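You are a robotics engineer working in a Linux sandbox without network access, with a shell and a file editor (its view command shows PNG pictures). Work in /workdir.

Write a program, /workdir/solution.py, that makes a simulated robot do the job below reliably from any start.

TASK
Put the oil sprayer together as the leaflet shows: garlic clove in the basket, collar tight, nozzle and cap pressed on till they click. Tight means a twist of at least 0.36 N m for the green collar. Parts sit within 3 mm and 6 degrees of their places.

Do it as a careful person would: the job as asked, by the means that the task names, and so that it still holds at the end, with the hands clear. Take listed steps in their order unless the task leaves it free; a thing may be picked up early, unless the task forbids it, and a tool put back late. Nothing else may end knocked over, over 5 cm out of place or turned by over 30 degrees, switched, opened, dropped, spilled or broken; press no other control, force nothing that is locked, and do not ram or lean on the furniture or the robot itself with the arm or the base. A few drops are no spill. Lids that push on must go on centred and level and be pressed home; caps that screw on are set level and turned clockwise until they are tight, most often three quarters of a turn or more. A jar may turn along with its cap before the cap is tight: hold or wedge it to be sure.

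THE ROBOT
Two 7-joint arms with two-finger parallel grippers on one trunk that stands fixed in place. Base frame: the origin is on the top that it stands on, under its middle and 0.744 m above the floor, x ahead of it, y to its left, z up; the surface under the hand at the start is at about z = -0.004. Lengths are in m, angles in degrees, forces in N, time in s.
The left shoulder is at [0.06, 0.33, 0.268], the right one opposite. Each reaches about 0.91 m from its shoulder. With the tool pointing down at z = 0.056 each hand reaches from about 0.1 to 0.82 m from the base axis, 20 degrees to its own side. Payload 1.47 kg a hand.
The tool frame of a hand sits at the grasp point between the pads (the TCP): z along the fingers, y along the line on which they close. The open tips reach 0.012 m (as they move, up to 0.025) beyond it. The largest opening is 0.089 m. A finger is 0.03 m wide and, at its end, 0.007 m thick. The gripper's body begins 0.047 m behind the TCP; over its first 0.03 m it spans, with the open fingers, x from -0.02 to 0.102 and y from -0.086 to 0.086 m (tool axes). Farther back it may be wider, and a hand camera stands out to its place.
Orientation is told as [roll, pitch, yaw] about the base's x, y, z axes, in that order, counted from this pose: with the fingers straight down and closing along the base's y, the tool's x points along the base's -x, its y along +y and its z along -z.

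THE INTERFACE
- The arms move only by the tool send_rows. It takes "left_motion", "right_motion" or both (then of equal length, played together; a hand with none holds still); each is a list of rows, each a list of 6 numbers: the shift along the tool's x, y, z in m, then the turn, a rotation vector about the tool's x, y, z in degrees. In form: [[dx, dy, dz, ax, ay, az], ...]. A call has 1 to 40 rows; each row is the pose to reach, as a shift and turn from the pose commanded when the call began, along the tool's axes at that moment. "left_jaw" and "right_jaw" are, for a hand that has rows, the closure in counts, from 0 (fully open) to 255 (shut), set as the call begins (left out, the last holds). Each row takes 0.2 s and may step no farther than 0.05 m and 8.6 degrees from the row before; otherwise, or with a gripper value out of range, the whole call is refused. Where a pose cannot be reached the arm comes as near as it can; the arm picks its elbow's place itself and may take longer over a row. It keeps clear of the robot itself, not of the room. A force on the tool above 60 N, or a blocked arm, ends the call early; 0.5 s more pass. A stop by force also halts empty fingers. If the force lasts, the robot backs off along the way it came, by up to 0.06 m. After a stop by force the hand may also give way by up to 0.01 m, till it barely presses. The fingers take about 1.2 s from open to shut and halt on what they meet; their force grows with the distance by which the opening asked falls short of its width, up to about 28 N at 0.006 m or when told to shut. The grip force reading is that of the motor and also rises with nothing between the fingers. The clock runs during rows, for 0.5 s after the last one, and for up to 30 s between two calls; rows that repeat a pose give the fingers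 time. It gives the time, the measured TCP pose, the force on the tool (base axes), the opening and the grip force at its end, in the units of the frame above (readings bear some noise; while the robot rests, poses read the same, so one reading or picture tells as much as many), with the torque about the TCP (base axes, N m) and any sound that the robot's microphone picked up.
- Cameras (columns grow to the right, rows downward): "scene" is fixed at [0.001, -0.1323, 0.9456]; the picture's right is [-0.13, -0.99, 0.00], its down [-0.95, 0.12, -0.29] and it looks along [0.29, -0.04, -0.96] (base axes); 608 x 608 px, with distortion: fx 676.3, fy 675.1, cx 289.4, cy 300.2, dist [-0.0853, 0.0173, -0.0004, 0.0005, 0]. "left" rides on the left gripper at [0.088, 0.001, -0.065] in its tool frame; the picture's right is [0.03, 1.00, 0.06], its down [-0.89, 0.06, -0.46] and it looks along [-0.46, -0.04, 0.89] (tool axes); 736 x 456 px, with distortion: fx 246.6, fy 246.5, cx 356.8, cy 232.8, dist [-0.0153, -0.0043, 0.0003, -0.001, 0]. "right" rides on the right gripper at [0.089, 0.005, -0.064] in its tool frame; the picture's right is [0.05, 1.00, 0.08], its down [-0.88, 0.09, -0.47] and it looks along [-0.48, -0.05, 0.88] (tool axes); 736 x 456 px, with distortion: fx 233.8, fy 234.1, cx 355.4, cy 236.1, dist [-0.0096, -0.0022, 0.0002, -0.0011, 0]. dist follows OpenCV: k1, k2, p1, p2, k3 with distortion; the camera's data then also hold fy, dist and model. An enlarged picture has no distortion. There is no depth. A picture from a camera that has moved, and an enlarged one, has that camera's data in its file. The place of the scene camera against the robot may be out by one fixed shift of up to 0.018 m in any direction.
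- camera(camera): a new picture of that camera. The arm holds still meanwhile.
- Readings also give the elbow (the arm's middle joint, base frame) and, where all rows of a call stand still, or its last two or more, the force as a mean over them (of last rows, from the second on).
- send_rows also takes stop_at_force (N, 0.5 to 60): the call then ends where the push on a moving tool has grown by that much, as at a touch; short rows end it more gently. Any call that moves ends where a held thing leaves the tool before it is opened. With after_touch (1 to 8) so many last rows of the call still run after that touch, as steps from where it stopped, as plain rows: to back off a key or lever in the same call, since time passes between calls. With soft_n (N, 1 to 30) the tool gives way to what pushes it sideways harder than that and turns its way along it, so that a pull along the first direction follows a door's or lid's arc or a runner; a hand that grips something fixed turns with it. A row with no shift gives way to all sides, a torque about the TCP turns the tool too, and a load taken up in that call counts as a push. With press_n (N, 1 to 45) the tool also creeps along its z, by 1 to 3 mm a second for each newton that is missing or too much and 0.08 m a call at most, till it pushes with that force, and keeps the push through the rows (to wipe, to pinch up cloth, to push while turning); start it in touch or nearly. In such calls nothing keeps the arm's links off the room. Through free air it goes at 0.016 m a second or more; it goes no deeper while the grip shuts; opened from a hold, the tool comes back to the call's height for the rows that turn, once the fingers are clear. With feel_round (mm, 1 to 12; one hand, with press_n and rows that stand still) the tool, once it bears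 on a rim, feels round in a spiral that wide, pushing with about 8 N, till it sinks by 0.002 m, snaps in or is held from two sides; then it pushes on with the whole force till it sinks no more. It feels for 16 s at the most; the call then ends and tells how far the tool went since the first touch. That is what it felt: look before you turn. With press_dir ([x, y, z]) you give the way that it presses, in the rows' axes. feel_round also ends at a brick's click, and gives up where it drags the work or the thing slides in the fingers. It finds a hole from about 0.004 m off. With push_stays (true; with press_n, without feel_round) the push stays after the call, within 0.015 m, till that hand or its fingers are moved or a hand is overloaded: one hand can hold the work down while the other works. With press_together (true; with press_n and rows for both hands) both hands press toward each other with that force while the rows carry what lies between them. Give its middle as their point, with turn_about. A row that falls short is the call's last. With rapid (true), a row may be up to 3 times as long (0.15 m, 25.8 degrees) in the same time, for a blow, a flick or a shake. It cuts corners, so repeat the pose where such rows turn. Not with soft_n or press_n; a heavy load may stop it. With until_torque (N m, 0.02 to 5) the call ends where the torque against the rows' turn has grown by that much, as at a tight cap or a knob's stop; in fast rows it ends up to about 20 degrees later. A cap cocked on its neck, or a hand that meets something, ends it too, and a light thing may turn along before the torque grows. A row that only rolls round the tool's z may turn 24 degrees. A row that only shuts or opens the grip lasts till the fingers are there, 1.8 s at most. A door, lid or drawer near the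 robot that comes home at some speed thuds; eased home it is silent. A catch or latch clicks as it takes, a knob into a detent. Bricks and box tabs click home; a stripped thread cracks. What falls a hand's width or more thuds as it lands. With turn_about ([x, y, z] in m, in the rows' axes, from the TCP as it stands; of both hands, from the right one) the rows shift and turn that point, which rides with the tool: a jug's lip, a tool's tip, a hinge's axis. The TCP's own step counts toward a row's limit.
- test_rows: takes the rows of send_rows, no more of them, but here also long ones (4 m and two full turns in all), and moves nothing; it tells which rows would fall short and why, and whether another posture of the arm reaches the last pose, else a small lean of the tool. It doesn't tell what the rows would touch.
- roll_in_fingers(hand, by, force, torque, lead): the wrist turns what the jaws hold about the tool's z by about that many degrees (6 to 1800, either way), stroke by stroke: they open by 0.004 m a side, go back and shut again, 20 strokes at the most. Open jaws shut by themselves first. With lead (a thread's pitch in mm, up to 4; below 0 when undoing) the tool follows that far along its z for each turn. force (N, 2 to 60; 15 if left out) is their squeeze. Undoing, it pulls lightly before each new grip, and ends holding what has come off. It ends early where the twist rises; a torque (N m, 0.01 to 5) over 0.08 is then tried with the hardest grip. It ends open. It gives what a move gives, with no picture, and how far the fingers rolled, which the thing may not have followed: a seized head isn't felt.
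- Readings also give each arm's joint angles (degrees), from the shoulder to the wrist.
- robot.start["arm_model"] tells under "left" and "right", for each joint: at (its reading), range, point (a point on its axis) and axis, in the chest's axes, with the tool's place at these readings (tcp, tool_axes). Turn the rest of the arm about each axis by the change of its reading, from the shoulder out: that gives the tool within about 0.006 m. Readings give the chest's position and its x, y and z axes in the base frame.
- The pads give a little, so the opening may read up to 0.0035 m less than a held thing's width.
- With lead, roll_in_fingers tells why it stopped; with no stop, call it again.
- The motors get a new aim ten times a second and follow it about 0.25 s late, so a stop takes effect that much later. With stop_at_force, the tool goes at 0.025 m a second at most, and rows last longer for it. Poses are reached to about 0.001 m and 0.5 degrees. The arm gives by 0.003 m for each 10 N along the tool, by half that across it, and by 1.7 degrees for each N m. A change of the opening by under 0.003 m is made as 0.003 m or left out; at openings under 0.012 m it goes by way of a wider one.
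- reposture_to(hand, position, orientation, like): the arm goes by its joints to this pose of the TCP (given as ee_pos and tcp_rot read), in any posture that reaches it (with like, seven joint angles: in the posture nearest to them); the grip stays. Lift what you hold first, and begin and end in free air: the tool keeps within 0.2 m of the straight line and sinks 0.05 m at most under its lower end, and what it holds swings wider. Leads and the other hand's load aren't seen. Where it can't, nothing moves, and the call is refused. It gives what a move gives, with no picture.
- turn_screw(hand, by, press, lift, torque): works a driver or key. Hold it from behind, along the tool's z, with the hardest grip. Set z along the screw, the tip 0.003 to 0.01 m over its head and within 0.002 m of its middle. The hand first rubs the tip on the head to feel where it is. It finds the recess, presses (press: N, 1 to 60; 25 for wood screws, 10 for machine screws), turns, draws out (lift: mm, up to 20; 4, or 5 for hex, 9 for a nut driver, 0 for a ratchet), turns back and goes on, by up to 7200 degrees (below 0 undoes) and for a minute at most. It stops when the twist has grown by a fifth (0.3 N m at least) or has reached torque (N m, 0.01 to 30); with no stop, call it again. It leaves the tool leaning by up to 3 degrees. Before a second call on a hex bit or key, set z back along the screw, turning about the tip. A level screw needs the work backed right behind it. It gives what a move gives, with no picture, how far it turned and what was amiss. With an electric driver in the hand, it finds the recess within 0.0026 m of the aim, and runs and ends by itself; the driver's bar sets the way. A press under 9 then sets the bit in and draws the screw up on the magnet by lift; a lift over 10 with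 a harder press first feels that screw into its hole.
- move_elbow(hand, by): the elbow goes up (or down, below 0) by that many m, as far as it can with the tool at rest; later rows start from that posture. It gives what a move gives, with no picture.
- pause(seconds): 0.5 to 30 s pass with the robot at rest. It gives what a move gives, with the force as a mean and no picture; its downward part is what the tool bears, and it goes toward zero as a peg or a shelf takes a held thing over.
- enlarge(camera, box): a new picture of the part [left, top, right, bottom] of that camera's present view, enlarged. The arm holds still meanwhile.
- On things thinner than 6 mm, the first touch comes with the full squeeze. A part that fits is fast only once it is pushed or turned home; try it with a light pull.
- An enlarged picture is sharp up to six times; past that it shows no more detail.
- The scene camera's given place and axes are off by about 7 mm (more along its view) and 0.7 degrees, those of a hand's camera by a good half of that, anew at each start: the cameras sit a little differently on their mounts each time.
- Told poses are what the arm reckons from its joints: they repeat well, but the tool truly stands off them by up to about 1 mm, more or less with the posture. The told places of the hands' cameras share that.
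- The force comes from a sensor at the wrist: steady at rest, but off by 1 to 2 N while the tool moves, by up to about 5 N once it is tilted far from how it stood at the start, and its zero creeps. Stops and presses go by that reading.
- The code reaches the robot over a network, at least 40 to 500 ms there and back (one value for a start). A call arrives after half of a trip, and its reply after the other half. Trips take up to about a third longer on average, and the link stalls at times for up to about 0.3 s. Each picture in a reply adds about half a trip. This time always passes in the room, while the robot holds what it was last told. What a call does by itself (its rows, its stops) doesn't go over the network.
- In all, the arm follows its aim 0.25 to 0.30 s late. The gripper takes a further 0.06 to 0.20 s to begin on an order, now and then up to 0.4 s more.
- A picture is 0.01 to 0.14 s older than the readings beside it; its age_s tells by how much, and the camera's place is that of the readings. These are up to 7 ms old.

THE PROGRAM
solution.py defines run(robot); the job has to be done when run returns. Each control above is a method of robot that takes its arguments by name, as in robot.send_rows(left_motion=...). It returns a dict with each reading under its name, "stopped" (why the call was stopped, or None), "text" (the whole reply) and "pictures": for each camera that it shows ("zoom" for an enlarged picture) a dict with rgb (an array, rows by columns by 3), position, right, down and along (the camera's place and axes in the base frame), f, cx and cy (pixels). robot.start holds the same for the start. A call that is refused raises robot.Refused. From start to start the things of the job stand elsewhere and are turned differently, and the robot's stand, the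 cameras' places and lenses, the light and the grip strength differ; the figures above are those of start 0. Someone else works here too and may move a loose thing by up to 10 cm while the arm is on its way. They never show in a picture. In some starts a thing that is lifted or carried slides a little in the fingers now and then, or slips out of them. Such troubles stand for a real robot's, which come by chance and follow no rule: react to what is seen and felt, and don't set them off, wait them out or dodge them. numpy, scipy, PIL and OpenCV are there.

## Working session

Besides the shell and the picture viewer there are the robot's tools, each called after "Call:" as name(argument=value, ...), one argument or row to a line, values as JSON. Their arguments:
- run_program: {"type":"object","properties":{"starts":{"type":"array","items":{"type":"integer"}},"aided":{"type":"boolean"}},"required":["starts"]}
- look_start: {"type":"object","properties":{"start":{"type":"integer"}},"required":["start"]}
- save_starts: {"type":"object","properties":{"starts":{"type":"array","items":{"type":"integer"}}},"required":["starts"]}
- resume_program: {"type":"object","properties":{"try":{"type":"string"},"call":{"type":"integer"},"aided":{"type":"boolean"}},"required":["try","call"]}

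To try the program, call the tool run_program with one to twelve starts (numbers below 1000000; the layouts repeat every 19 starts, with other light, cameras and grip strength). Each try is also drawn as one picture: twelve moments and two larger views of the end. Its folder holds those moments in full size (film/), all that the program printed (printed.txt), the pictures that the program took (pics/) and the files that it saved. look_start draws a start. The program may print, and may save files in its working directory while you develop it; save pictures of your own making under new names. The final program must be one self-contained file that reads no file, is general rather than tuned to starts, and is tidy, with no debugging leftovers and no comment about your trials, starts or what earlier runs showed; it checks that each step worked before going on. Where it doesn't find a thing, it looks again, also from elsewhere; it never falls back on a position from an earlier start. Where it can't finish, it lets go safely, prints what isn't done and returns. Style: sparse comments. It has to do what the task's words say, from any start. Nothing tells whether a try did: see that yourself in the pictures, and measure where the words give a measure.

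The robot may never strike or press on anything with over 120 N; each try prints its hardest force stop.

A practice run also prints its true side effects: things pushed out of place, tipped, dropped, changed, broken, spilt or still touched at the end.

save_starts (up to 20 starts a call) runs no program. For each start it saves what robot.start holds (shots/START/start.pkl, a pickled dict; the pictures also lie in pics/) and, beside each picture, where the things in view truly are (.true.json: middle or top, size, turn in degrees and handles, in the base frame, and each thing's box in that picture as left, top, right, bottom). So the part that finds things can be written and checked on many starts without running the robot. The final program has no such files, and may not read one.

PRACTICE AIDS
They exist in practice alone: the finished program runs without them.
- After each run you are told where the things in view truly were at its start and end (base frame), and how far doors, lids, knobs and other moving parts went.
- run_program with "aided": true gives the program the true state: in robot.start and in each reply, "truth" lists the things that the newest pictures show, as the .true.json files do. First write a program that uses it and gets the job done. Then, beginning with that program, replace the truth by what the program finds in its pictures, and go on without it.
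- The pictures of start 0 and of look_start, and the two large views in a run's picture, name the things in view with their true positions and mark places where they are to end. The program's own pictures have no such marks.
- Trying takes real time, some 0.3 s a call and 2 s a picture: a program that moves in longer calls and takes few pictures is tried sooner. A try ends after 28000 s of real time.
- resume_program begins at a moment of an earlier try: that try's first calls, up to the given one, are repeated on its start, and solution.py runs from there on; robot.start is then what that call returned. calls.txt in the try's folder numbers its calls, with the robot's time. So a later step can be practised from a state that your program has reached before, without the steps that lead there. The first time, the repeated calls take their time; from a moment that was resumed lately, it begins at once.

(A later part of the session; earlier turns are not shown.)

Call:
run_program(
  starts=[99,114,63,54],
  aided=true,
)

```text
start 99: the program ran to its end; ended at 104 s after 43 calls; force stops 0; side effects: none; picture: runs/035_start99/film.png
truly, at the start (base frame, m): garlic oil bottle middle [0.213, -0.194, 0.06], turned 109.0 degrees; infuser basket middle [0.409, -0.057, 0.054], turned 155.0 degrees; peeled garlic clove middle [0.27, -0.069, 0.007], turned 5.0 degrees; blue seal middle [0.325, -0.394, 0.005], turned 177.0 degrees; white pump middle [0.397, -0.185, 0.036], turned 45.0 degrees; green collar middle [0.188, -0.261, 0.016], turned 32.0 degrees; green nozzle middle [0.319, -0.317, 0.008], turned -168.0 degrees; steel cap middle [0.334, -0.245, 0.02], turned 94.0 degrees; threaded spindle middle [0.396, 0.109, 0.058], turned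 98.0 degrees; oil sprayer leaflet middle [0.55, -0.194, 0.136], turned -95.0 degrees; pump holder middle [0.345, -0.052, 0.011], turned -95.0 degrees; spindle holder middle [0.396, 0.109, 0.015], turned -82.0 degrees; black thumb nut middle [0.327, 0.091, 0.009], turned 102.0 degrees; bronze washer middle [0.274, 0.085, 0.002], turned -111.0 degrees; red hand grip middle [0.409, 0.199, 0.006], turned -118.0 degrees; pasta press leaflet middle [0.586, 0.254, 0.136], turned -95.0 degrees
truly, at the end (base frame, m): garlic oil bottle middle [0.213, -0.194, 0.06], turned 109.0 degrees; infuser basket middle [0.409, -0.057, 0.054], turned 155.0 degrees; peeled garlic clove middle [0.27, -0.069, 0.007], turned 5.0 degrees; blue seal middle [0.326, -0.406, 0.005], turned -150.0 degrees; white pump middle [0.397, -0.185, 0.036], turned 45.0 degrees; green collar middle [0.188, -0.261, 0.016], turned 32.0 degrees; green nozzle middle [0.319, -0.317, 0.008], turned -168.0 degrees; steel cap middle [0.334, -0.245, 0.02], turned 94.0 degrees; gas ring leaflet middle [0.497, -0.639, 0.136], turned -92.0 degrees; pasta press stand middle [0.335, 0.32, 0.04], turned -95.0 degrees; fettuccine die middle [0.262, 0.436, 0.008], turned -124.0 degrees; pasta press leaflet middle [0.586, 0.254, 0.136], turned -95.0 degrees; bronze press head middle [0.315, 0.181, 0.014], turned 59.0 degrees; red hand grip middle [0.409, 0.199, 0.006], turned -118.0 degrees; threaded spindle middle [0.396, 0.109, 0.058], turned 98.0 degrees

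start 114: the program ran to its end; ended at 104 s after 43 calls; force stops 0; side effects: none; picture: runs/035_start114/film.png
truly, at the start (base frame, m): garlic oil bottle middle [0.246, -0.009, 0.055], turned 112.0 degrees; infuser basket middle [0.225, -0.135, 0.049], turned 9.0 degrees; peeled garlic clove middle [0.364, -0.38, 0.003], turned -146.0 degrees; blue seal middle [0.25, -0.31, 0.001], turned -92.0 degrees; white pump middle [0.308, -0.199, 0.031], turned -4.0 degrees; green collar middle [0.332, -0.261, 0.012], turned 171.0 degrees; green nozzle middle [0.44, 0.006, 0.004], turned 148.0 degrees; steel cap middle [0.2, -0.405, 0.015], turned -159.0 degrees; gas ring leaflet middle [0.48, -0.672, 0.12], turned -96.0 degrees; threaded spindle middle [0.403, 0.063, 0.054], turned 116.0 degrees; oil sprayer leaflet middle [0.54, -0.242, 0.12], turned -95.0 degrees; spindle holder middle [0.403, 0.063, 0.011], turned -64.0 degrees; pasta press leaflet middle [0.569, 0.204, 0.12], turned -89.0 degrees; pump holder middle [0.372, -0.103, 0.007], turned -113.0 degrees; black thumb nut middle [0.326, 0.05, 0.005], turned 100.0 degrees; red hand grip middle [0.378, 0.15, 0.003], turned -95.0 degrees
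truly, at the end (base frame, m): garlic oil bottle middle [0.246, -0.009, 0.055], turned 112.0 degrees; infuser basket middle [0.225, -0.135, 0.049], turned 9.0 degrees; peeled garlic clove middle [0.364, -0.38, 0.003], turned -146.0 degrees; blue seal middle [0.238, -0.31, 0.001], turned -88.0 degrees; white pump middle [0.308, -0.199, 0.031], turned -4.0 degrees; green collar middle [0.332, -0.261, 0.012], turned 171.0 degrees; green nozzle middle [0.44, 0.006, 0.004], turned 148.0 degrees; steel cap middle [0.2, -0.405, 0.015], turned -159.0 degrees; gas ring leaflet middle [0.48, -0.672, 0.12], turned -96.0 degrees; fettuccine die middle [0.288, 0.433, 0.003], turned -101.0 degrees; pasta press stand middle [0.337, 0.285, 0.037], turned -95.0 degrees; white piston middle [0.32, 0.551, 0.011], turned -72.0 degrees; oil sprayer leaflet middle [0.54, -0.242, 0.12], turned -95.0 degrees; pasta press leaflet middle [0.569, 0.204, 0.12], turned -89.0 degrees

start 63: the program ran to its end; ended at 110 s after 43 calls; force stops 0; side effects: none; picture: runs/035_start63/film.png
truly, at the start (base frame, m): garlic oil bottle middle [0.206, -0.14, 0.05], turned 159.0 degrees; infuser basket middle [0.395, -0.058, 0.045], turned -47.0 degrees; peeled garlic clove middle [0.287, -0.217, -0.001], turned 54.0 degrees; blue seal middle [0.242, 0.0, -0.003], turned -109.0 degrees; white pump middle [0.229, -0.251, 0.027], turned -98.0 degrees; green collar middle [0.314, -0.381, 0.007], turned 97.0 degrees; green nozzle middle [0.35, -0.319, 0.0], turned -61.0 degrees; steel cap middle [0.2, -0.341, 0.011], turned 99.0 degrees; oil sprayer leaflet middle [0.528, -0.237, 0.13], turned -95.0 degrees; threaded spindle middle [0.39, 0.034, 0.043], turned 65.0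 degrees; pump holder middle [0.324, -0.093, 0.003], turned -95.0 degrees; spindle holder middle [0.39, 0.034, 0.006], turned -115.0 degrees; gas ring leaflet middle [0.46, -0.706, 0.13], turned -98.0 degrees; black thumb nut middle [0.318, 0.073, 0.0], turned 79.0 degrees; red hand grip middle [0.372, 0.146, -0.002], turned -80.0 degrees; pasta press leaflet middle [0.568, 0.211, 0.13], turned -95.0 degrees
truly, at the end (base frame, m): garlic oil bottle middle [0.206, -0.14, 0.05], turned 159.0 degrees; infuser basket middle [0.395, -0.058, 0.045], turned -47.0 degrees; peeled garlic clove middle [0.287, -0.217, -0.001], turned 54.0 degrees; blue seal middle [0.23, -0.01, -0.003], turned -111.0 degrees; white pump middle [0.229, -0.251, 0.027], turned -98.0 degrees; green collar middle [0.314, -0.381, 0.007], turned 97.0 degrees; green nozzle middle [0.35, -0.319, 0.0], turned -61.0 degrees; steel cap middle [0.2, -0.341, 0.011], turned 99.0 degrees; gas ring leaflet middle [0.46, -0.706, 0.13], turned -98.0 degrees; fettuccine die middle [0.294, 0.448, 0.0], turned -138.0 degrees; white piston middle [0.278, 0.515, 0.007], turned -87.0 degrees; pasta press stand middle [0.318, 0.279, 0.036], turned -95.0 degrees; oil sprayer leaflet middle [0.528, -0.237, 0.13], turned -95.0 degrees; pasta press leaflet middle [0.568, 0.211, 0.13], turned -95.0 degrees

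start 54: the program ran to its end; ended at 94 s after 40 calls; force stops 0; side effects: none; picture: runs/035_start54/film.png
truly, at the start (base frame, m): garlic oil bottle middle [0.271, -0.215, 0.059], turned -105.0 degrees; infuser basket middle [0.263, -0.125, 0.054], turned 88.0 degrees; peeled garlic clove middle [0.453, -0.258, 0.006], turned -60.0 degrees; blue seal middle [0.323, -0.328, 0.005], turned -111.0 degrees; white pump middle [0.434, -0.143, 0.035], turned 71.0 degrees; green collar middle [0.303, -0.419, 0.015], turned -102.0 degrees; green nozzle middle [0.332, -0.487, 0.008], turned -164.0 degrees; steel cap middle [0.383, -0.463, 0.019], turned 88.0 degrees; threaded spindle middle [0.398, -0.048, 0.059], turned 89.0 degrees; pasta press leaflet middle [0.566, 0.128, 0.132], turned -94.0 degrees; spindle holder middle [0.398, -0.048, 0.015], turned -91.0 degrees; red hand grip middle [0.401, 0.045, 0.006], turned -106.0 degrees; black thumb nut middle [0.33, -0.014, 0.008], turned 92.0 degrees; pump holder middle [0.363, -0.176, 0.028], turned -66.0 degrees; bronze press head middle [0.292, 0.044, 0.014], turned 89.0 degrees; oil sprayer leaflet middle [0.577, -0.315, 0.132], turned -92.0 degrees
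truly, at the end (base frame, m): garlic oil bottle middle [0.271, -0.215, 0.059], turned -105.0 degrees; infuser basket middle [0.263, -0.125, 0.054], turned 88.0 degrees; peeled garlic clove middle [0.453, -0.258, 0.006], turned -60.0 degrees; blue seal middle [0.319, -0.326, 0.005], turned -122.0 degrees; white pump middle [0.434, -0.143, 0.035], turned 71.0 degrees; green collar middle [0.303, -0.419, 0.015], turned -102.0 degrees; green nozzle middle [0.332, -0.487, 0.008], turned -164.0 degrees; steel cap middle [0.383, -0.463, 0.019], turned 88.0 degrees; white piston middle [0.324, 0.429, 0.015], turned -126.0 degrees; fettuccine die middle [0.306, 0.334, 0.008], turned -133.0 degrees; oil sprayer leaflet middle [0.577, -0.315, 0.132], turned -92.0 degrees; gas ring leaflet middle [0.572, -0.766, 0.132], turned -91.0 degrees; pasta press stand middle [0.332, 0.173, 0.037], turned -91.0 degrees; pump holder middle [0.363, -0.176, 0.028], turned -66.0 degrees
```

```bash
cd /workdir && ls && ls runs | tail -8 && for d in runs/035_*; do echo == $d; cat $d/printed.txt | tail -20; cat $d/notes.txt | tail -20; done; wc -l src/*.py
```

```text
dev
pics
runs
shots
solution.py
src
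start0
033_start97
033_start98
033_start99
034_start94
035_start114
035_start54
035_start63
035_start99
== runs/035_start114
Trouble: the fingers missed the seal.
Not done: x
                                                                                                                                                                                                                                                                                                                                                                                                                                                                                                                                                                                                                                                                                                                                                                                                                                                                                                                                                                                                                                                                                                                                                                                                                                                                                                                                                                                                                                                                                                                                                                                                                                                                                                                                                                                                                                                                                                                                                                                                                                                                                                                                                                                                                                                                                                                 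                                                                                                                                                                                                                                                                                                                                                                                                                                                                                                                                                                                                                                                                                                                                                                                                       
31 129s SURVEY table -0.0033 k 0.996 true -0.0040 1.000 missing []
31 129s STEP trial
33 146s grip 0.02168 [261.4 -309.5 26.9] h0 p-31 g52 s0 D
34 147s confirm seal k0.987 tilt 0.0 (0) err[-0.6 1.0 1.7] 0.6532
36 152s confirm seal k0.977 tilt 0.0 (0) err[0.7 0.4 1.4] 0.6691
39 156s TROUBLE the fingers missed the seal
== runs/035_start54
Trouble: the part slipped out of the fingers.
Not done: x
                                                                                                                                                                                                                                                                                                                                                                                                                                                                                                                                                                                                                                                                                                                                                                                                                                                                                                                                                                                                                                                                                                                                                                                                                                                                           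                                                                                                                                                                                                                                                                                                                                                                                                                                                                                                                                                                                                                                                                                                                                                                                                                                                                                                                                                                                                                                                                                                                                                                                                                                                                                                                                                                                                                                                                                                                                                                                                                                                                                                                                                                                                                                             
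29 125s SURVEY table -0.0008 k 1.017 true -0.0010 1.017 missing []
29 125s STEP trial
31 139s grip 0.01533 [333.8 -333.9 29.1] h-30 p-31 g53 s0 D
32 140s confirm seal k1.009 tilt 0.0 (0) err[0.7 0.5 0.2] 0.6577
34 145s confirm seal k1.002 tilt 0.0 (0) err[0.6 0.3 -0.0] 0.6808
36 148s carry 0.025 [221.5 -541.8 30.9] h50 p75 g50 s0
37 150s TROUBLE the part slipped out of the fingers
== runs/035_start63
Trouble: the fingers missed the seal.
Not done: x
                                                                                                                                                                                                                                                                                                                                                                                                                                                                                                                                                                                                                                                                                                                                                                                                                                                                                                                                                                                                                                                                                                                                                                                                                                                                                                                                                                                                                                                                                                                                                                                                                                                                                                                                                                                                                                                                                                                                                                                                                          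                                                                                                                                                                                                                                                                                                                                                                                                                                                                                                                                                                                                                                                                                                                                                                                                                                                                                                                                                                                                                                                                                              
31 130s SURVEY table -0.0087 k 0.988 true -0.0080 0.992 missing []
31 130s STEP trial
34 147s grip 0.02023 [249.5 9.2 21.6] h50 p-31 g52 s0 D
35 148s confirm seal k0.982 tilt 0.0 (0) err[-0.1 0.2 0.4] 0.6814
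37 154s confirm seal k0.972 tilt 0.0 (0) err[-0.5 0.4 0.1] 0.6717
39 157s TROUBLE the fingers missed the seal
== runs/035_start99
Trouble: the part slipped out of the fingers.
Not done: x
                                                                                                                                                                                                                                                                                                                                                                                                                                                                                                                                                                                                                                                                                                                                                                                                                                                                                                                                                                                                                                                                                                                                                                                                                                                                                                                                                                                                                                                                                                                                                                                                                                                                                                                                                                                                                                                                                                                                                                                                                                                                                                                                                                                                                                                                                                    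                                                                                                                                                                                                                                                                                                                                                                                                                                                                                                                                                                                                                                                                                                                                                                                                                    
31 128s SURVEY table 0.0003 k 1.020 true 0.0000 1.017 missing []
31 128s STEP trial
33 144s grip 0.02357 [330.2 -405.9 29.4] h-70 p-31 g54 s0 D
34 145s confirm seal k1.013 tilt 0.0 (0) err[1.0 1.0 0.4] 0.6528
36 150s confirm seal k1.011 tilt 0.0 (0) err[0.3 1.0 0.3] 0.6735
38 154s carry 0.025 [290.8 -465.3 30.9] h70 p75 g52 s0
40 159s TROUBLE the part slipped out of the fingers
  333 src/a_motion.py
  165 src/b_view.py
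  228 src/c_part.py
  231 src/d_scene.py
  218 src/e_plan.py
  509 src/f_job.py
 1684 total
```

```bash
cd /workdir && cat dev/x_seal.py dev/wrap.py dev/build.py; cat src/a_motion.py
```

```text
class DevJob(DevJob):
    def plan(s):
        yield 'x',s.trial
    def result(s): pass
    def true(s):
        s.link.call('camera',camera='right'); t=s.link.truth['seal']; return np.array(t['centre']),t['tilt']
    def trial(s):
        arm,sc=s.right,s.scene; s.link.watch='seal'
        for _ in range(3):
            global top_grips
            keep=top_grips; top_grips=lambda p:(g for g in keep(p) if g.pitch==-31)
            try: s.find('seal'); s.pick('seal')
            finally: top_grips=keep
            s.set_down(swing=106); c,t=s.true(); s.say('flipped',t)
            if t>170: break
        cloud=sc.cloud(['seal'])
        for what,pitch,across in [(w,p,a) for p,a in ((0,0),(-12,0),(-12,7),(-22,7),(-22,11),(-22,13.5),(-32,12)) for w in (41,27)]:
            c,t=s.true()
            if t<170: s.say('not flat',t); return
            w=what*.001*sc.scale
            opts=[Option(0,np.r_[c[:2],sc.table+.027],h,pitch,w+.012) for h in range(0,360,20)]
            h=next(ranked(arm,opts,cloud))[1].heading; A=attitude(h,pitch)
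            arm.travel(np.r_[c[:2],sc.table+.07],h,pitch,w+.012)
            sc.parts['seal']=sc.resting('seal',c,-UP); p=s.confirm('seal',[s.eye.look(c,.07)])
            floor=sc.table+(0 if what==41 else .005*sc.scale)
            pos=np.r_[p.middle[:2],floor+.003]-A@[across*.001,0,tip_reach(w)-.002]; pos[2]=floor+hand_depth(A,w)
            arm.go(pos+.012*UP,A); arm.go(pos+.003*UP,A); arm.jaws(w+.005)
            arm.shift(-.007*UP,step=.0015,stop_at_force=3); z,f=arm.position[2]-pos[2],arm.force[2]
            arm.jaws(0); g=arm.held_gap=arm.gap; low=arm.position; f2=arm.force[2]; res='HELD'
            try:
                arm.rise(low[2]+.012); arm.go(low+.012*UP+.02*toward(h+90),step=.02); arm.go(low+.012*UP,step=.02); arm.link.call('pause',seconds=4); c,t=s.true()
                res+=' tilt %s dz %.1f'%(t,(c[2]-p.middle[2]-.012)*1e3)
                arm.move(low,step=.005,stop_at_force=4)
            except Lost: res='lost'
            s.say('TRY',what,pitch,across,'z %.1f F %.1f %.1f gap %.1f'%(z*1e3,f,f2,(g-w)*1e3),res)
            arm.jaws(w+.012); arm.rise(sc.table+.07)
TRIES=1
import pickle,time,sys,traceback,warnings; warnings.simplefilter('ignore')
np.set_printoptions(precision=4,suppress=True,linewidth=200)
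FULL=dict(zip(('garlic oil bottle','infuser basket','peeled garlic clove','blue seal','white pump','green collar','green nozzle','steel cap'),STEPS))
def brief(r,h='right'):
    std=('stopped','text','clock','truth','pictures','chest position','chest axes','stops so far')
    ex={k[:60]:str(v)[:200] for k,v in r.items() if k not in std and not k.startswith(('left_','right_','stopped in')) and 'joints allow' not in k}
    f=lambda v,m=1,d=1:' '.join(f'{x*m:.{d}f}' for x in v)
    st=(r['stopped'] or '').split('; the commanded')[0].replace('the force on the tool changed by as much as was asked','touch').replace('stopped in ','').replace('the torque grew by the amount asked','TQ').replace(' (right hand)','')
    return f"{r['clock']} {h[0]} [{f(r[h+'_ee_pos'],1000)}] [{f(r[h+'_tcp_rot'])}] F[{f(r[h+'_contact_force'])}] T[{f(r[h+'_wrist_torque'],1,2)}] g{r[h+'_finger_gap']*1000:.1f} q[{f(r[h+'_joint angles'],1,0)}] {st} {ex or ''}"
Link0=Link
class Link(Link0):
    n=0; watch=None
    def __init__(s,robot):
        super().__init__(robot); s.truth={}; s.up(robot.start); s.log=open('log.txt','w'); s.t0=time.time()
    def up(s,r):
        for t in r.get('truth',[]): s.truth[FULL.get(t['name'],t['name'])]=t
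    def call(s,name,**a):
        t1=time.time()
        if s.n>1500 or t1-s.t0>4500: raise RuntimeError('budget')
        try: r=super().call(name,**a)
        except Failed as e: print('REFUSED',e,file=s.log,flush=True); raise
        s.n+=1; s.up(r)
        h='left' if 'left_motion' in a or a.get('hand')=='left' else 'right'
        t=s.truth.get(s.watch)
        print(s.n,'(%.1f)'%(time.time()-t1),name[:4],brief(r,h) if 'right_ee_pos' in r else r['text'][:150].replace('\n',' ') if name=='test_rows' else '','%s %s y%s t%s'%(s.watch,' '.join('%.0f'%(x*1000) for x in t['centre']),t['yaw'],t['tilt']) if t else '',file=s.log,flush=True)
        return r
Eye0=Eye
class Eye(Eye0):
    shots=[]
    def picture(s,middle,zoom):
        v=super().picture(middle,zoom); L=s.arm.link
        o,A=v.told; pic=dict(position=o,right=A[:,0],down=A[:,1],along=A[:,2],f=v.f,cx=v.middle[0]+.5,cy=v.middle[1]+.5)
        s.shots.append(dict(tag='%s %s'%(L.watch,sys._getframe(2).f_code.co_name),n=L.n,p=v.hand[0],R=v.hand[1],gap=v.hand[2],truth=dict(L.truth),pic=pic,mount=s.mount))
        return v
def mm(v): return '['+' '.join('%.1f'%(x*1000) for x in np.ravel(v))+']'
class DevJob(Job):
    scenes=[]
    def say(s,*a): print('#',s.link.n,*a,file=s.link.log,flush=True); print(s.link.n,'%ds'%(time.time()-s.link.t0),*a,file=NOTES,flush=True)
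    def err(s,p):
        t=s.link.truth.get(p.name); A=turn('z',angles_of(s.right.axes)[0])
        return '%s k%.3f tilt %.1f'%(p.name,p.scale,p.tilt)+(' (%s) err%s'%(t['tilt'],mm((p.middle-t['centre'])@A)) if t else ' at'+mm(p.middle))
    def note(s,kind,*a):
        o=[]
        for i,x in enumerate(a):
            if isinstance(x,Part): o.append(s.err(x) if not i else 'moved'+mm((a[0].top-x.top)@turn('z',angles_of(s.right.axes)[0])))
            elif isinstance(x,Option): o.append('%s h%.0f p%.0f g%.0f s%.0f%s'%(mm(x.position),wrap(x.heading),x.pitch,x.gap*1e3,x.swing,' D'*x.direct))
            elif isinstance(x,float): o.append('%.4g'%x)
            else: o.append(str(x))
        s.say(kind,*o)
    def persist(s,step,*a):
        s.link.watch=a[0] if a else 'collar' if 'tight' in step.__name__ else 'bottle'
        def wrapped(*a):
            s.say('STEP',step.__name__,*a); s.scenes.append((s.link.n,step.__name__,a,s.dump()))
            try: return step(*a)
            except Failed as e: s.say('TROUBLE',e); raise
        super().persist(wrapped,*a)
    def dump(s):
        d=dict(vars(s.scene)); d['stack']=list(d['stack']); d['parts']={n:(p.name,p.scale,p.foot,p.axis) for n,p in d['parts'].items()}; d['mount']=s.eye.mount; d['guesses']={n:[(p.name,p.scale,p.foot,p.axis) for p in g] for n,g in d['guesses'].items()}; return d
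    def survey(s):
        super().survey(); T=s.link.truth
        s.say('SURVEY table %.4f k %.3f'%(s.scene.table,s.scene.scale),'true %.4f %.3f'%(T['bottle']['foot_top_z'][0],max(T['bottle']['size'])/.118) if 'bottle' in T else '','missing',[n for n in STEPS if n not in s.scene.parts],*[s.err(p) for p in s.scene.parts.values() if p.name in T and p.name not in s.scene.stack[1:] and (np.linalg.norm(p.middle-T[p.name]['centre'])>.003 or not standing(p))])
    def result(s):
        T=s.link.truth
        if 'bottle' not in T: return s.say('END',s.link.heard,s.link.now['clock'])
        b=T['bottle']; k=max(b['size'])/.118; o=[]
        for n in list(STEPS)[1:]:
            t=T[n]; e=np.r_[np.subtract(t['centre'],b['centre'])[:2],t['foot_top_z'][0]-b['foot_top_z'][0]-k*.001*dict(collar=108,clove=16).get(n,STEPS[n].seat)]
            o.append('%s%s t%s%s'%(n[:3],mm(e),t['tilt'],' BAD' if np.linalg.norm(e)>(.012 if n=='clove' else .0028) or (n!='clove' and t['tilt']>4) else ''))
        s.say('END',*o,s.link.heard,s.link.now['clock'])
run0=run
def run(robot):
    global NOTES
    NOTES=open('notes.txt','w'); J=[]
    def make(robot): J.append(DevJob(robot)); return J[0]
    try: run0(robot,make); J[0].result()
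    except Exception: print(traceback.format_exc(),file=NOTES,flush=True)
    finally:
        pickle.dump((Eye.shots,{k:v for k,v in robot.start.items() if k!='pictures'},{k:v for k,v in robot.start['pictures']['right'].items() if k!='rgb'}),open('out.pkl','wb'))
        pickle.dump(DevJob.scenes,open('scenes.pkl','wb')); print(' '*3000)
import re,sys,glob
def build():
    out=[]
    for f in sorted(glob.glob('/workdir/src/[a-z]_*.py')):
        out.append(re.sub(r'^from [a-z]_\w+ import \*\n+','',open(f).read()).rstrip('\n'))
    return '\n\n\n'.join(out)+'\n'
def clean(s):
    s=re.sub(r'\n *self\.note\(.*\)(?=\n)','',s).replace('    def note(self, *args):\n        pass\n\n','')
    for a,b in (('def run(robot, job_class=Job):','def run(robot):'),('job_class(robot)','Job(robot)'),
                ('for clearance, grip in islice','for _, grip in islice'),('clearance, goal = next(','_, goal = next(')):
        assert a in s,a; s=s.replace(a,b)
    assert '.note(' not in s
    return s
if __name__=='__main__':
    s=build()
    if len(sys.argv)>1: s+='\n\n'+open('/workdir/dev/wrap.py').read()+''.join('\n'+open(f).read() for f in sys.argv[2:])
    else: s=clean(s)
    compile(s,'solution.py','exec')
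    open('/workdir/solution.py','w').write(s); print(s.count('\n'),'lines')
"""Assembles the oil sprayer: basket, clove, seal, pump, collar, nozzle and cap go onto the bottle.

The right hand finds the parts with its camera and fits them; the left hand holds the bottle
while the collar is screwed tight. Lengths are in m and angles in degrees unless noted.
"""
from collections import namedtuple
from contextlib import suppress
from itertools import cycle, islice, product

import cv2
import numpy as np
from scipy import ndimage
from scipy.spatial import cKDTree
from scipy.spatial.transform import Rotation

UP = np.array([0.0, 0.0, 1.0])
DOWN = np.diag([-1.0, 1.0, -1.0])
FULL_GAP = 0.0889
TRAVEL_Z = 0.23


class Failed(Exception):
    """A step did not work."""


class Lost(Failed):
    """The held part has left the fingers."""


def first(items):
    return items[0]


def wrap(angle):
    return (angle + 180) % 360 - 180


def unit(v):
    return v / np.maximum(np.linalg.norm(v, axis=-1, keepdims=True), 1e-12)


def bearing(v):
    return np.degrees(np.arctan2(v[1], v[0]))


def turn(axis, angle):
    return Rotation.from_euler(axis, angle, degrees=True).as_matrix()


def toward(heading):
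    return turn("z", heading)[:, 0]


def attitude(heading, pitch=0):
    """Tool axes with the camera's side toward heading; pitch swings the fingers to that side."""
    return turn("z", heading + 180) @ DOWN @ turn("y", pitch)


def angles_of(axes):
    return wrap(bearing(axes[:, 1]) + 90), np.degrees(np.arctan2(axes[2, 0], -axes[2, 2]))


def tip_reach(gap):
    """How far the fingertips stand beyond the TCP; they swing on a parallelogram."""
    return np.sqrt(0.055 ** 2 - (0.035465 - (FULL_GAP - gap) / 2) ** 2) - 0.030039


def hand_boxes(gap):
    """The hand as boxes in tool axes: x from, x to, |y| from, |y| to, and z at their front."""
    half, tip = gap / 2, tip_reach(gap)
    return np.array([[-0.015, 0.015, half, half + 0.007, tip],
                     [-0.015, 0.015, half, half + 0.014, tip - 0.008],
                     [-0.012, 0.012, 0, half + 0.030, tip - 0.038],
                     [-0.012, 0.012, 0, max(0.058, half + 0.042), -0.032],
                     [-0.021, 0.021, 0, 0.052, -0.045],
                     [-0.055, 0.000, 0, 0.025, -0.077],
                     [-0.032, 0.032, 0, 0.048, -0.077],
                     [0.000, 0.113, 0, 0.020, -0.058]])


def hand_depth(axes, gap):
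    """How far the hand reaches below its TCP."""
    boxes = hand_boxes(gap)
    return -np.min(boxes[:, :2] * axes[2, 0] + boxes[:, 4:] * axes[2, 2])


def hand_clearance(cloud, position, axes, gap):
    """Least distance from the points to the hand and wrist; below zero if some lie inside."""
    x, y, z = ((cloud - position) @ axes).T
    near = (np.abs(x - 0.03) < 0.11) & (np.abs(y) < 0.11) & (z < 0.05) & (z > -0.28)
    x, y, z, boxes = x[near, None], np.abs(y[near, None]), z[near, None], hand_boxes(gap)
    dx = np.maximum(np.maximum(boxes[:, 0] - x, x - boxes[:, 1]), 0)
    dy = np.maximum(np.maximum(boxes[:, 2] - y, y - boxes[:, 3]), 0)
    distance = np.sqrt((dx ** 2 + dy ** 2 + np.maximum(z - boxes[:, 4], 0) ** 2).min(1))
    return distance.min(initial=0.025) - 1e-4 * np.sum(distance == 0)


def fill_in(rows):
    """The rows, with more between those that lie too far apart."""
    filled = [np.zeros(6)]
    for row in rows:
        shift, twist = np.linalg.norm((row - filled[-1]).reshape(2, 3), axis=1)
        filled.extend(np.linspace(filled[-1], row, int(max(shift / 0.048, twist / 8.5)) + 2)[1:])
    return filled[1:]


class Chain:
    """Kinematics of one arm, used to choose among its postures."""

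    def __init__(self, model, chest):
        self.axis = unit(np.array(model["axis"], float))
        self.point = np.array(model["point"]) + chest
        self.tcp = np.array(model["tcp"]) + chest
        self.tool = np.array(model["tool_axes"]).T
        self.at = np.array(model["at"])
        self.low, self.high = np.array(model["range"], float).T

    def forward(self, q):
        turns = Rotation.from_rotvec(self.axis * np.radians(q - self.at)[:, None]).as_matrix()
        rot, shift, points, axes = np.eye(3), np.zeros(3), [], []
        for joint, point, axis in zip(turns, self.point, self.axis):
            points.append(rot @ point + shift)
            axes.append(rot @ axis)
            shift = shift + rot @ (point - joint @ point)
            rot = rot @ joint
        return rot @ self.tcp + shift, rot @ self.tool, np.array(points), np.array(axes)

    def solve(self, position, axes, seed, fixed):
        """Joint angles with one joint kept as seeded, and their least margin to the limits."""
        q = np.array(seed, float)
        for _ in range(80):
            at, tool, points, joint_axes = self.forward(q)
            error = np.r_[position - at, 0.2 * Rotation.from_matrix(axes @ tool.T).as_rotvec()]
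            if np.linalg.norm(error) < 3e-4:
                q[::2] = wrap(q[::2])
                return q, np.minimum(q - self.low, self.high - q).min()
            jac = np.vstack([np.cross(joint_axes, at - points).T, 0.2 * joint_axes.T])
            jac[:, fixed] = 0
            step = jac.T @ np.linalg.solve(jac @ jac.T + 1e-5 * np.eye(6), error)
            q += np.degrees(step * min(1, 0.2 / np.abs(step).max()))
        return q, -99.0


class Link:
    """Calls the robot and keeps its latest readings and the sounds heard."""

    def __init__(self, robot):
        self.robot = robot
        self.now = robot.start
        self.heard = []

    def call(self, name, **args):
        try:
            reply = getattr(self.robot, name)(**args)
        except self.robot.Refused as refusal:
            raise Failed(f"{name} was refused: {refusal}") from None
        if "right_ee_pos" in reply:
            self.now = reply
        if reply.get("heard"):
            self.heard.append(str(reply["heard"]))
        return reply


class Arm:
    """One arm, moved by poses in the base frame."""

    def __init__(self, link, side):
        start = link.robot.start
        self.link, self.side = link, side
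        self.chain = Chain(start["arm_model"][side], np.array(start["chest position"]))
        self.base = self.chain.point[0] * [1, 1, 0]
        self.held_gap = None
        self.shut = False
        self.zero = np.zeros(3)

    def read(self, name):
        return np.array(self.link.now[f"{self.side}_{name}"], float)

    @property
    def position(self):
        return self.read("ee_pos")

    @property
    def axes(self):
        return turn("xyz", self.read("tcp_rot")) @ DOWN

    @property
    def gap(self):
        return float(self.read("finger_gap"))

    @property
    def force(self):
        return self.read("contact_force") - self.zero

    def tare(self):
        self.zero = self.read("contact_force")

    def row(self, position, axes):
        now = self.axes
        twist = Rotation.from_matrix(now.T @ axes).as_rotvec(degrees=True)
        return np.r_[now.T @ (position - self.position), twist]

    def send(self, rows, gap=None, **options):
        """Plays the rows and tells why they were stopped, if they were."""
        options[f"{self.side}_motion"] = np.asarray(rows, float).tolist()
        if gap is not None:
            self.shut = gap == 0
            options[f"{self.side}_jaw"] = int(np.clip(255 * (1 - gap / FULL_GAP), 0, 255))
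        stopped = self.link.call("send_rows", **options)["stopped"] or ""
        if self.held_gap and ("left the tool" in stopped or self.gap < 0.3 * self.held_gap):
            self.held_gap = None
            raise Lost("the part slipped out of the fingers")
        return "" if "left the tool" in stopped else stopped

    def jaws(self, gap):
        self.held_gap = None
        self.send([np.zeros(6)], gap=gap)

    def move(self, position, axes=None, step=0.035, hold=0, **options):
        axes = self.axes if axes is None else axes
        for _ in range(3):
            row = self.row(position, axes)
            count = int(np.ceil(max(1, np.linalg.norm(row[:3]) / step, np.linalg.norm(row[3:]) / 8)))
            rows = [row * min(1, (i + 1) / count) for i in range(count + hold)]
            stopped = self.send(rows[:40], **options)
            if stopped or len(rows) <= 40:
                break
        return stopped

    def go(self, position, axes=None, **options):
        """A move through free air that has to arrive."""
        axes = self.axes if axes is None else axes
        for _ in range(3):
            if self.move(position, axes, hold=1, **options):
                raise Failed(f"the {self.side} hand met something on its way")
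            miss = self.row(position, axes)
            if np.linalg.norm(miss[:3]) < 0.004 and np.linalg.norm(miss[3:]) < 2:
                return
        raise Failed(f"the {self.side} hand fell short of its goal")

    def shift(self, by, **options):
        return self.move(self.position + by, **options)

    def reaches(self, *poses):
        rows = [self.row(*pose).tolist() for pose in poses]
        return "fall short" not in self.link.call("test_rows", **{f"{self.side}_motion": rows})["text"]

    def reposture(self, position, axes, like):
        roll_pitch_yaw = Rotation.from_matrix(axes @ DOWN).as_euler("xyz", degrees=True)
        if self.link.call("reposture_to", hand=self.side, position=position.tolist(),
                          orientation=roll_pitch_yaw.tolist(), like=like.tolist())["stopped"]:
            raise Failed(f"the {self.side} arm met something on its way")

    def pass_through(self, postures):
        """Goes by the joints, in short steps, from the nearest of the postures on to the last."""
        postures = np.vstack([postures[:1]] + [np.linspace(a, b, int(np.abs(b - a).max() / 45) + 2)[1:]
                                               for a, b in zip(postures, postures[1:])])
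        distances = np.abs(postures - self.read("joint angles")).max(1)
        for q in postures[distances.argmin() + (distances.min() < 15):]:
            self.reposture(*self.chain.forward(q)[:2], q)

    def posture(self, position, heading, pitch=0):
        """Joint angles with the elbow up, and their least margin to the limits."""
        az = bearing(position - self.base)
        return self.chain.solve(position, attitude(heading, pitch), [az, -30, 0, 150, 0, 60, wrap(az - heading)], 2)

    def wrist_angle(self, position, heading):
        """Roughly the last joint's angle from the middle of its range."""
        return wrap(heading - bearing(position - self.base))

    def radius(self, position):
        return np.linalg.norm((position - self.base)[..., :2], axis=-1)

    def suits(self, position, heading, pitch):
        """Whether the pose keeps the hand off the arm's own base, the joints in range and the wrist bent."""
        axes = attitude(heading, pitch)
        if (abs(self.wrist_angle(position, heading)) > 145 or self.radius(position + axes @ [0.112, 0, -0.08]) < 0.105
                or self.radius(position + axes @ [0, 0, -0.1]) < 0.13):
            return False
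        q, margin = self.posture(position, heading, pitch)
        wrist = self.chain.forward(q)[2][4]
        return margin > 4 and q[5] > 15 and abs(q[4]) < 100 and self.radius(wrist) > min(0.0055 * pitch, 0.23)

    def route(self, start, goal, step=0.035, least=1):
        """Points on a way that bends round the arm's own base, each with the share of its main leg done."""
        def outside(point):
            return point + (point - self.base) * [1, 1, 0] * max(0, 0.22 / self.radius(point) - 1)

        def leg(a, b, count=0):
            count = int(np.ceil(max(count, np.linalg.norm(b - a) / step)))
            return [(a + (b - a) * (i + 1) / count, (i + 1) / count) for i in range(count)]

        return ([(at, 0) for at, _ in leg(start, outside(start))]
                + [(outside(at), share) for at, share in leg(outside(start), outside(goal), least)]
                + [(at, 1) for at, _ in leg(outside(goal), goal)])

    def way(self, start, goal, heading, pitch):
        """Poses from the start to the goal that turn the way that the wrist allows, and pitch far only in place."""
        heading0, pitch0 = angles_of(self.axes)
        sweep = (bearing(goal - self.base) + self.wrist_angle(goal, heading)
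                 - bearing(start - self.base) - self.wrist_angle(start, heading0))
        early, late = (angle if angle < 35 else 0 for angle in (pitch0, pitch))
        route = self.route(start, goal, 0.02 if self.held_gap else 0.035, 1 + np.hypot(sweep, late - early) // 7.8)
        return ([(start, attitude(heading0, angle)) for angle in np.arange(pitch0, early, -7.5)]
                + [(at, attitude(heading0 + sweep * t, early + (late - early) * t)) for at, t in route]
                + [(goal, attitude(heading, angle)) for angle in np.r_[late:pitch:7.5, pitch]])

    def glide(self, position, heading, pitch=0, gap=None):
        poses = self.way(self.position, position, heading, pitch)
        for start in range(0, len(poses), 18):
            chunk = poses[start:start + 18]
            if self.send(fill_in(self.row(*pose) for pose in chunk), gap=gap):
                raise Failed(f"the {self.side} hand met something on its way")
            miss = self.row(*chunk[-1])
            if np.linalg.norm(miss[:3]) > 0.004 or np.linalg.norm(miss[3:]) > 0.75:
                self.go(*chunk[-1])

    def rise(self, height):
        if self.position[2] < height - 0.002:
            self.move(np.r_[self.position[:2], height], step=0.02 if self.held_gap else 0.03, hold=1)

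    def straighten(self):
        """Takes up the plain posture in the open air in front of the arm."""
        spot = self.base + [0.25, -0.22, 0.36]
        self.rise(0.38)
        self.reposture(spot, attitude(-90), self.posture(spot, -90)[0])

    def travel(self, position, heading, pitch=0, gap=None):
        self.rise(min(0.3, position[2]))
        q = self.read("joint angles")
        if not self.held_gap and (abs(q[2]) > 60 or abs(q[4]) > 100 or q[5] < 10):
            self.straighten()
        self.glide(position, heading, pitch, gap)
```

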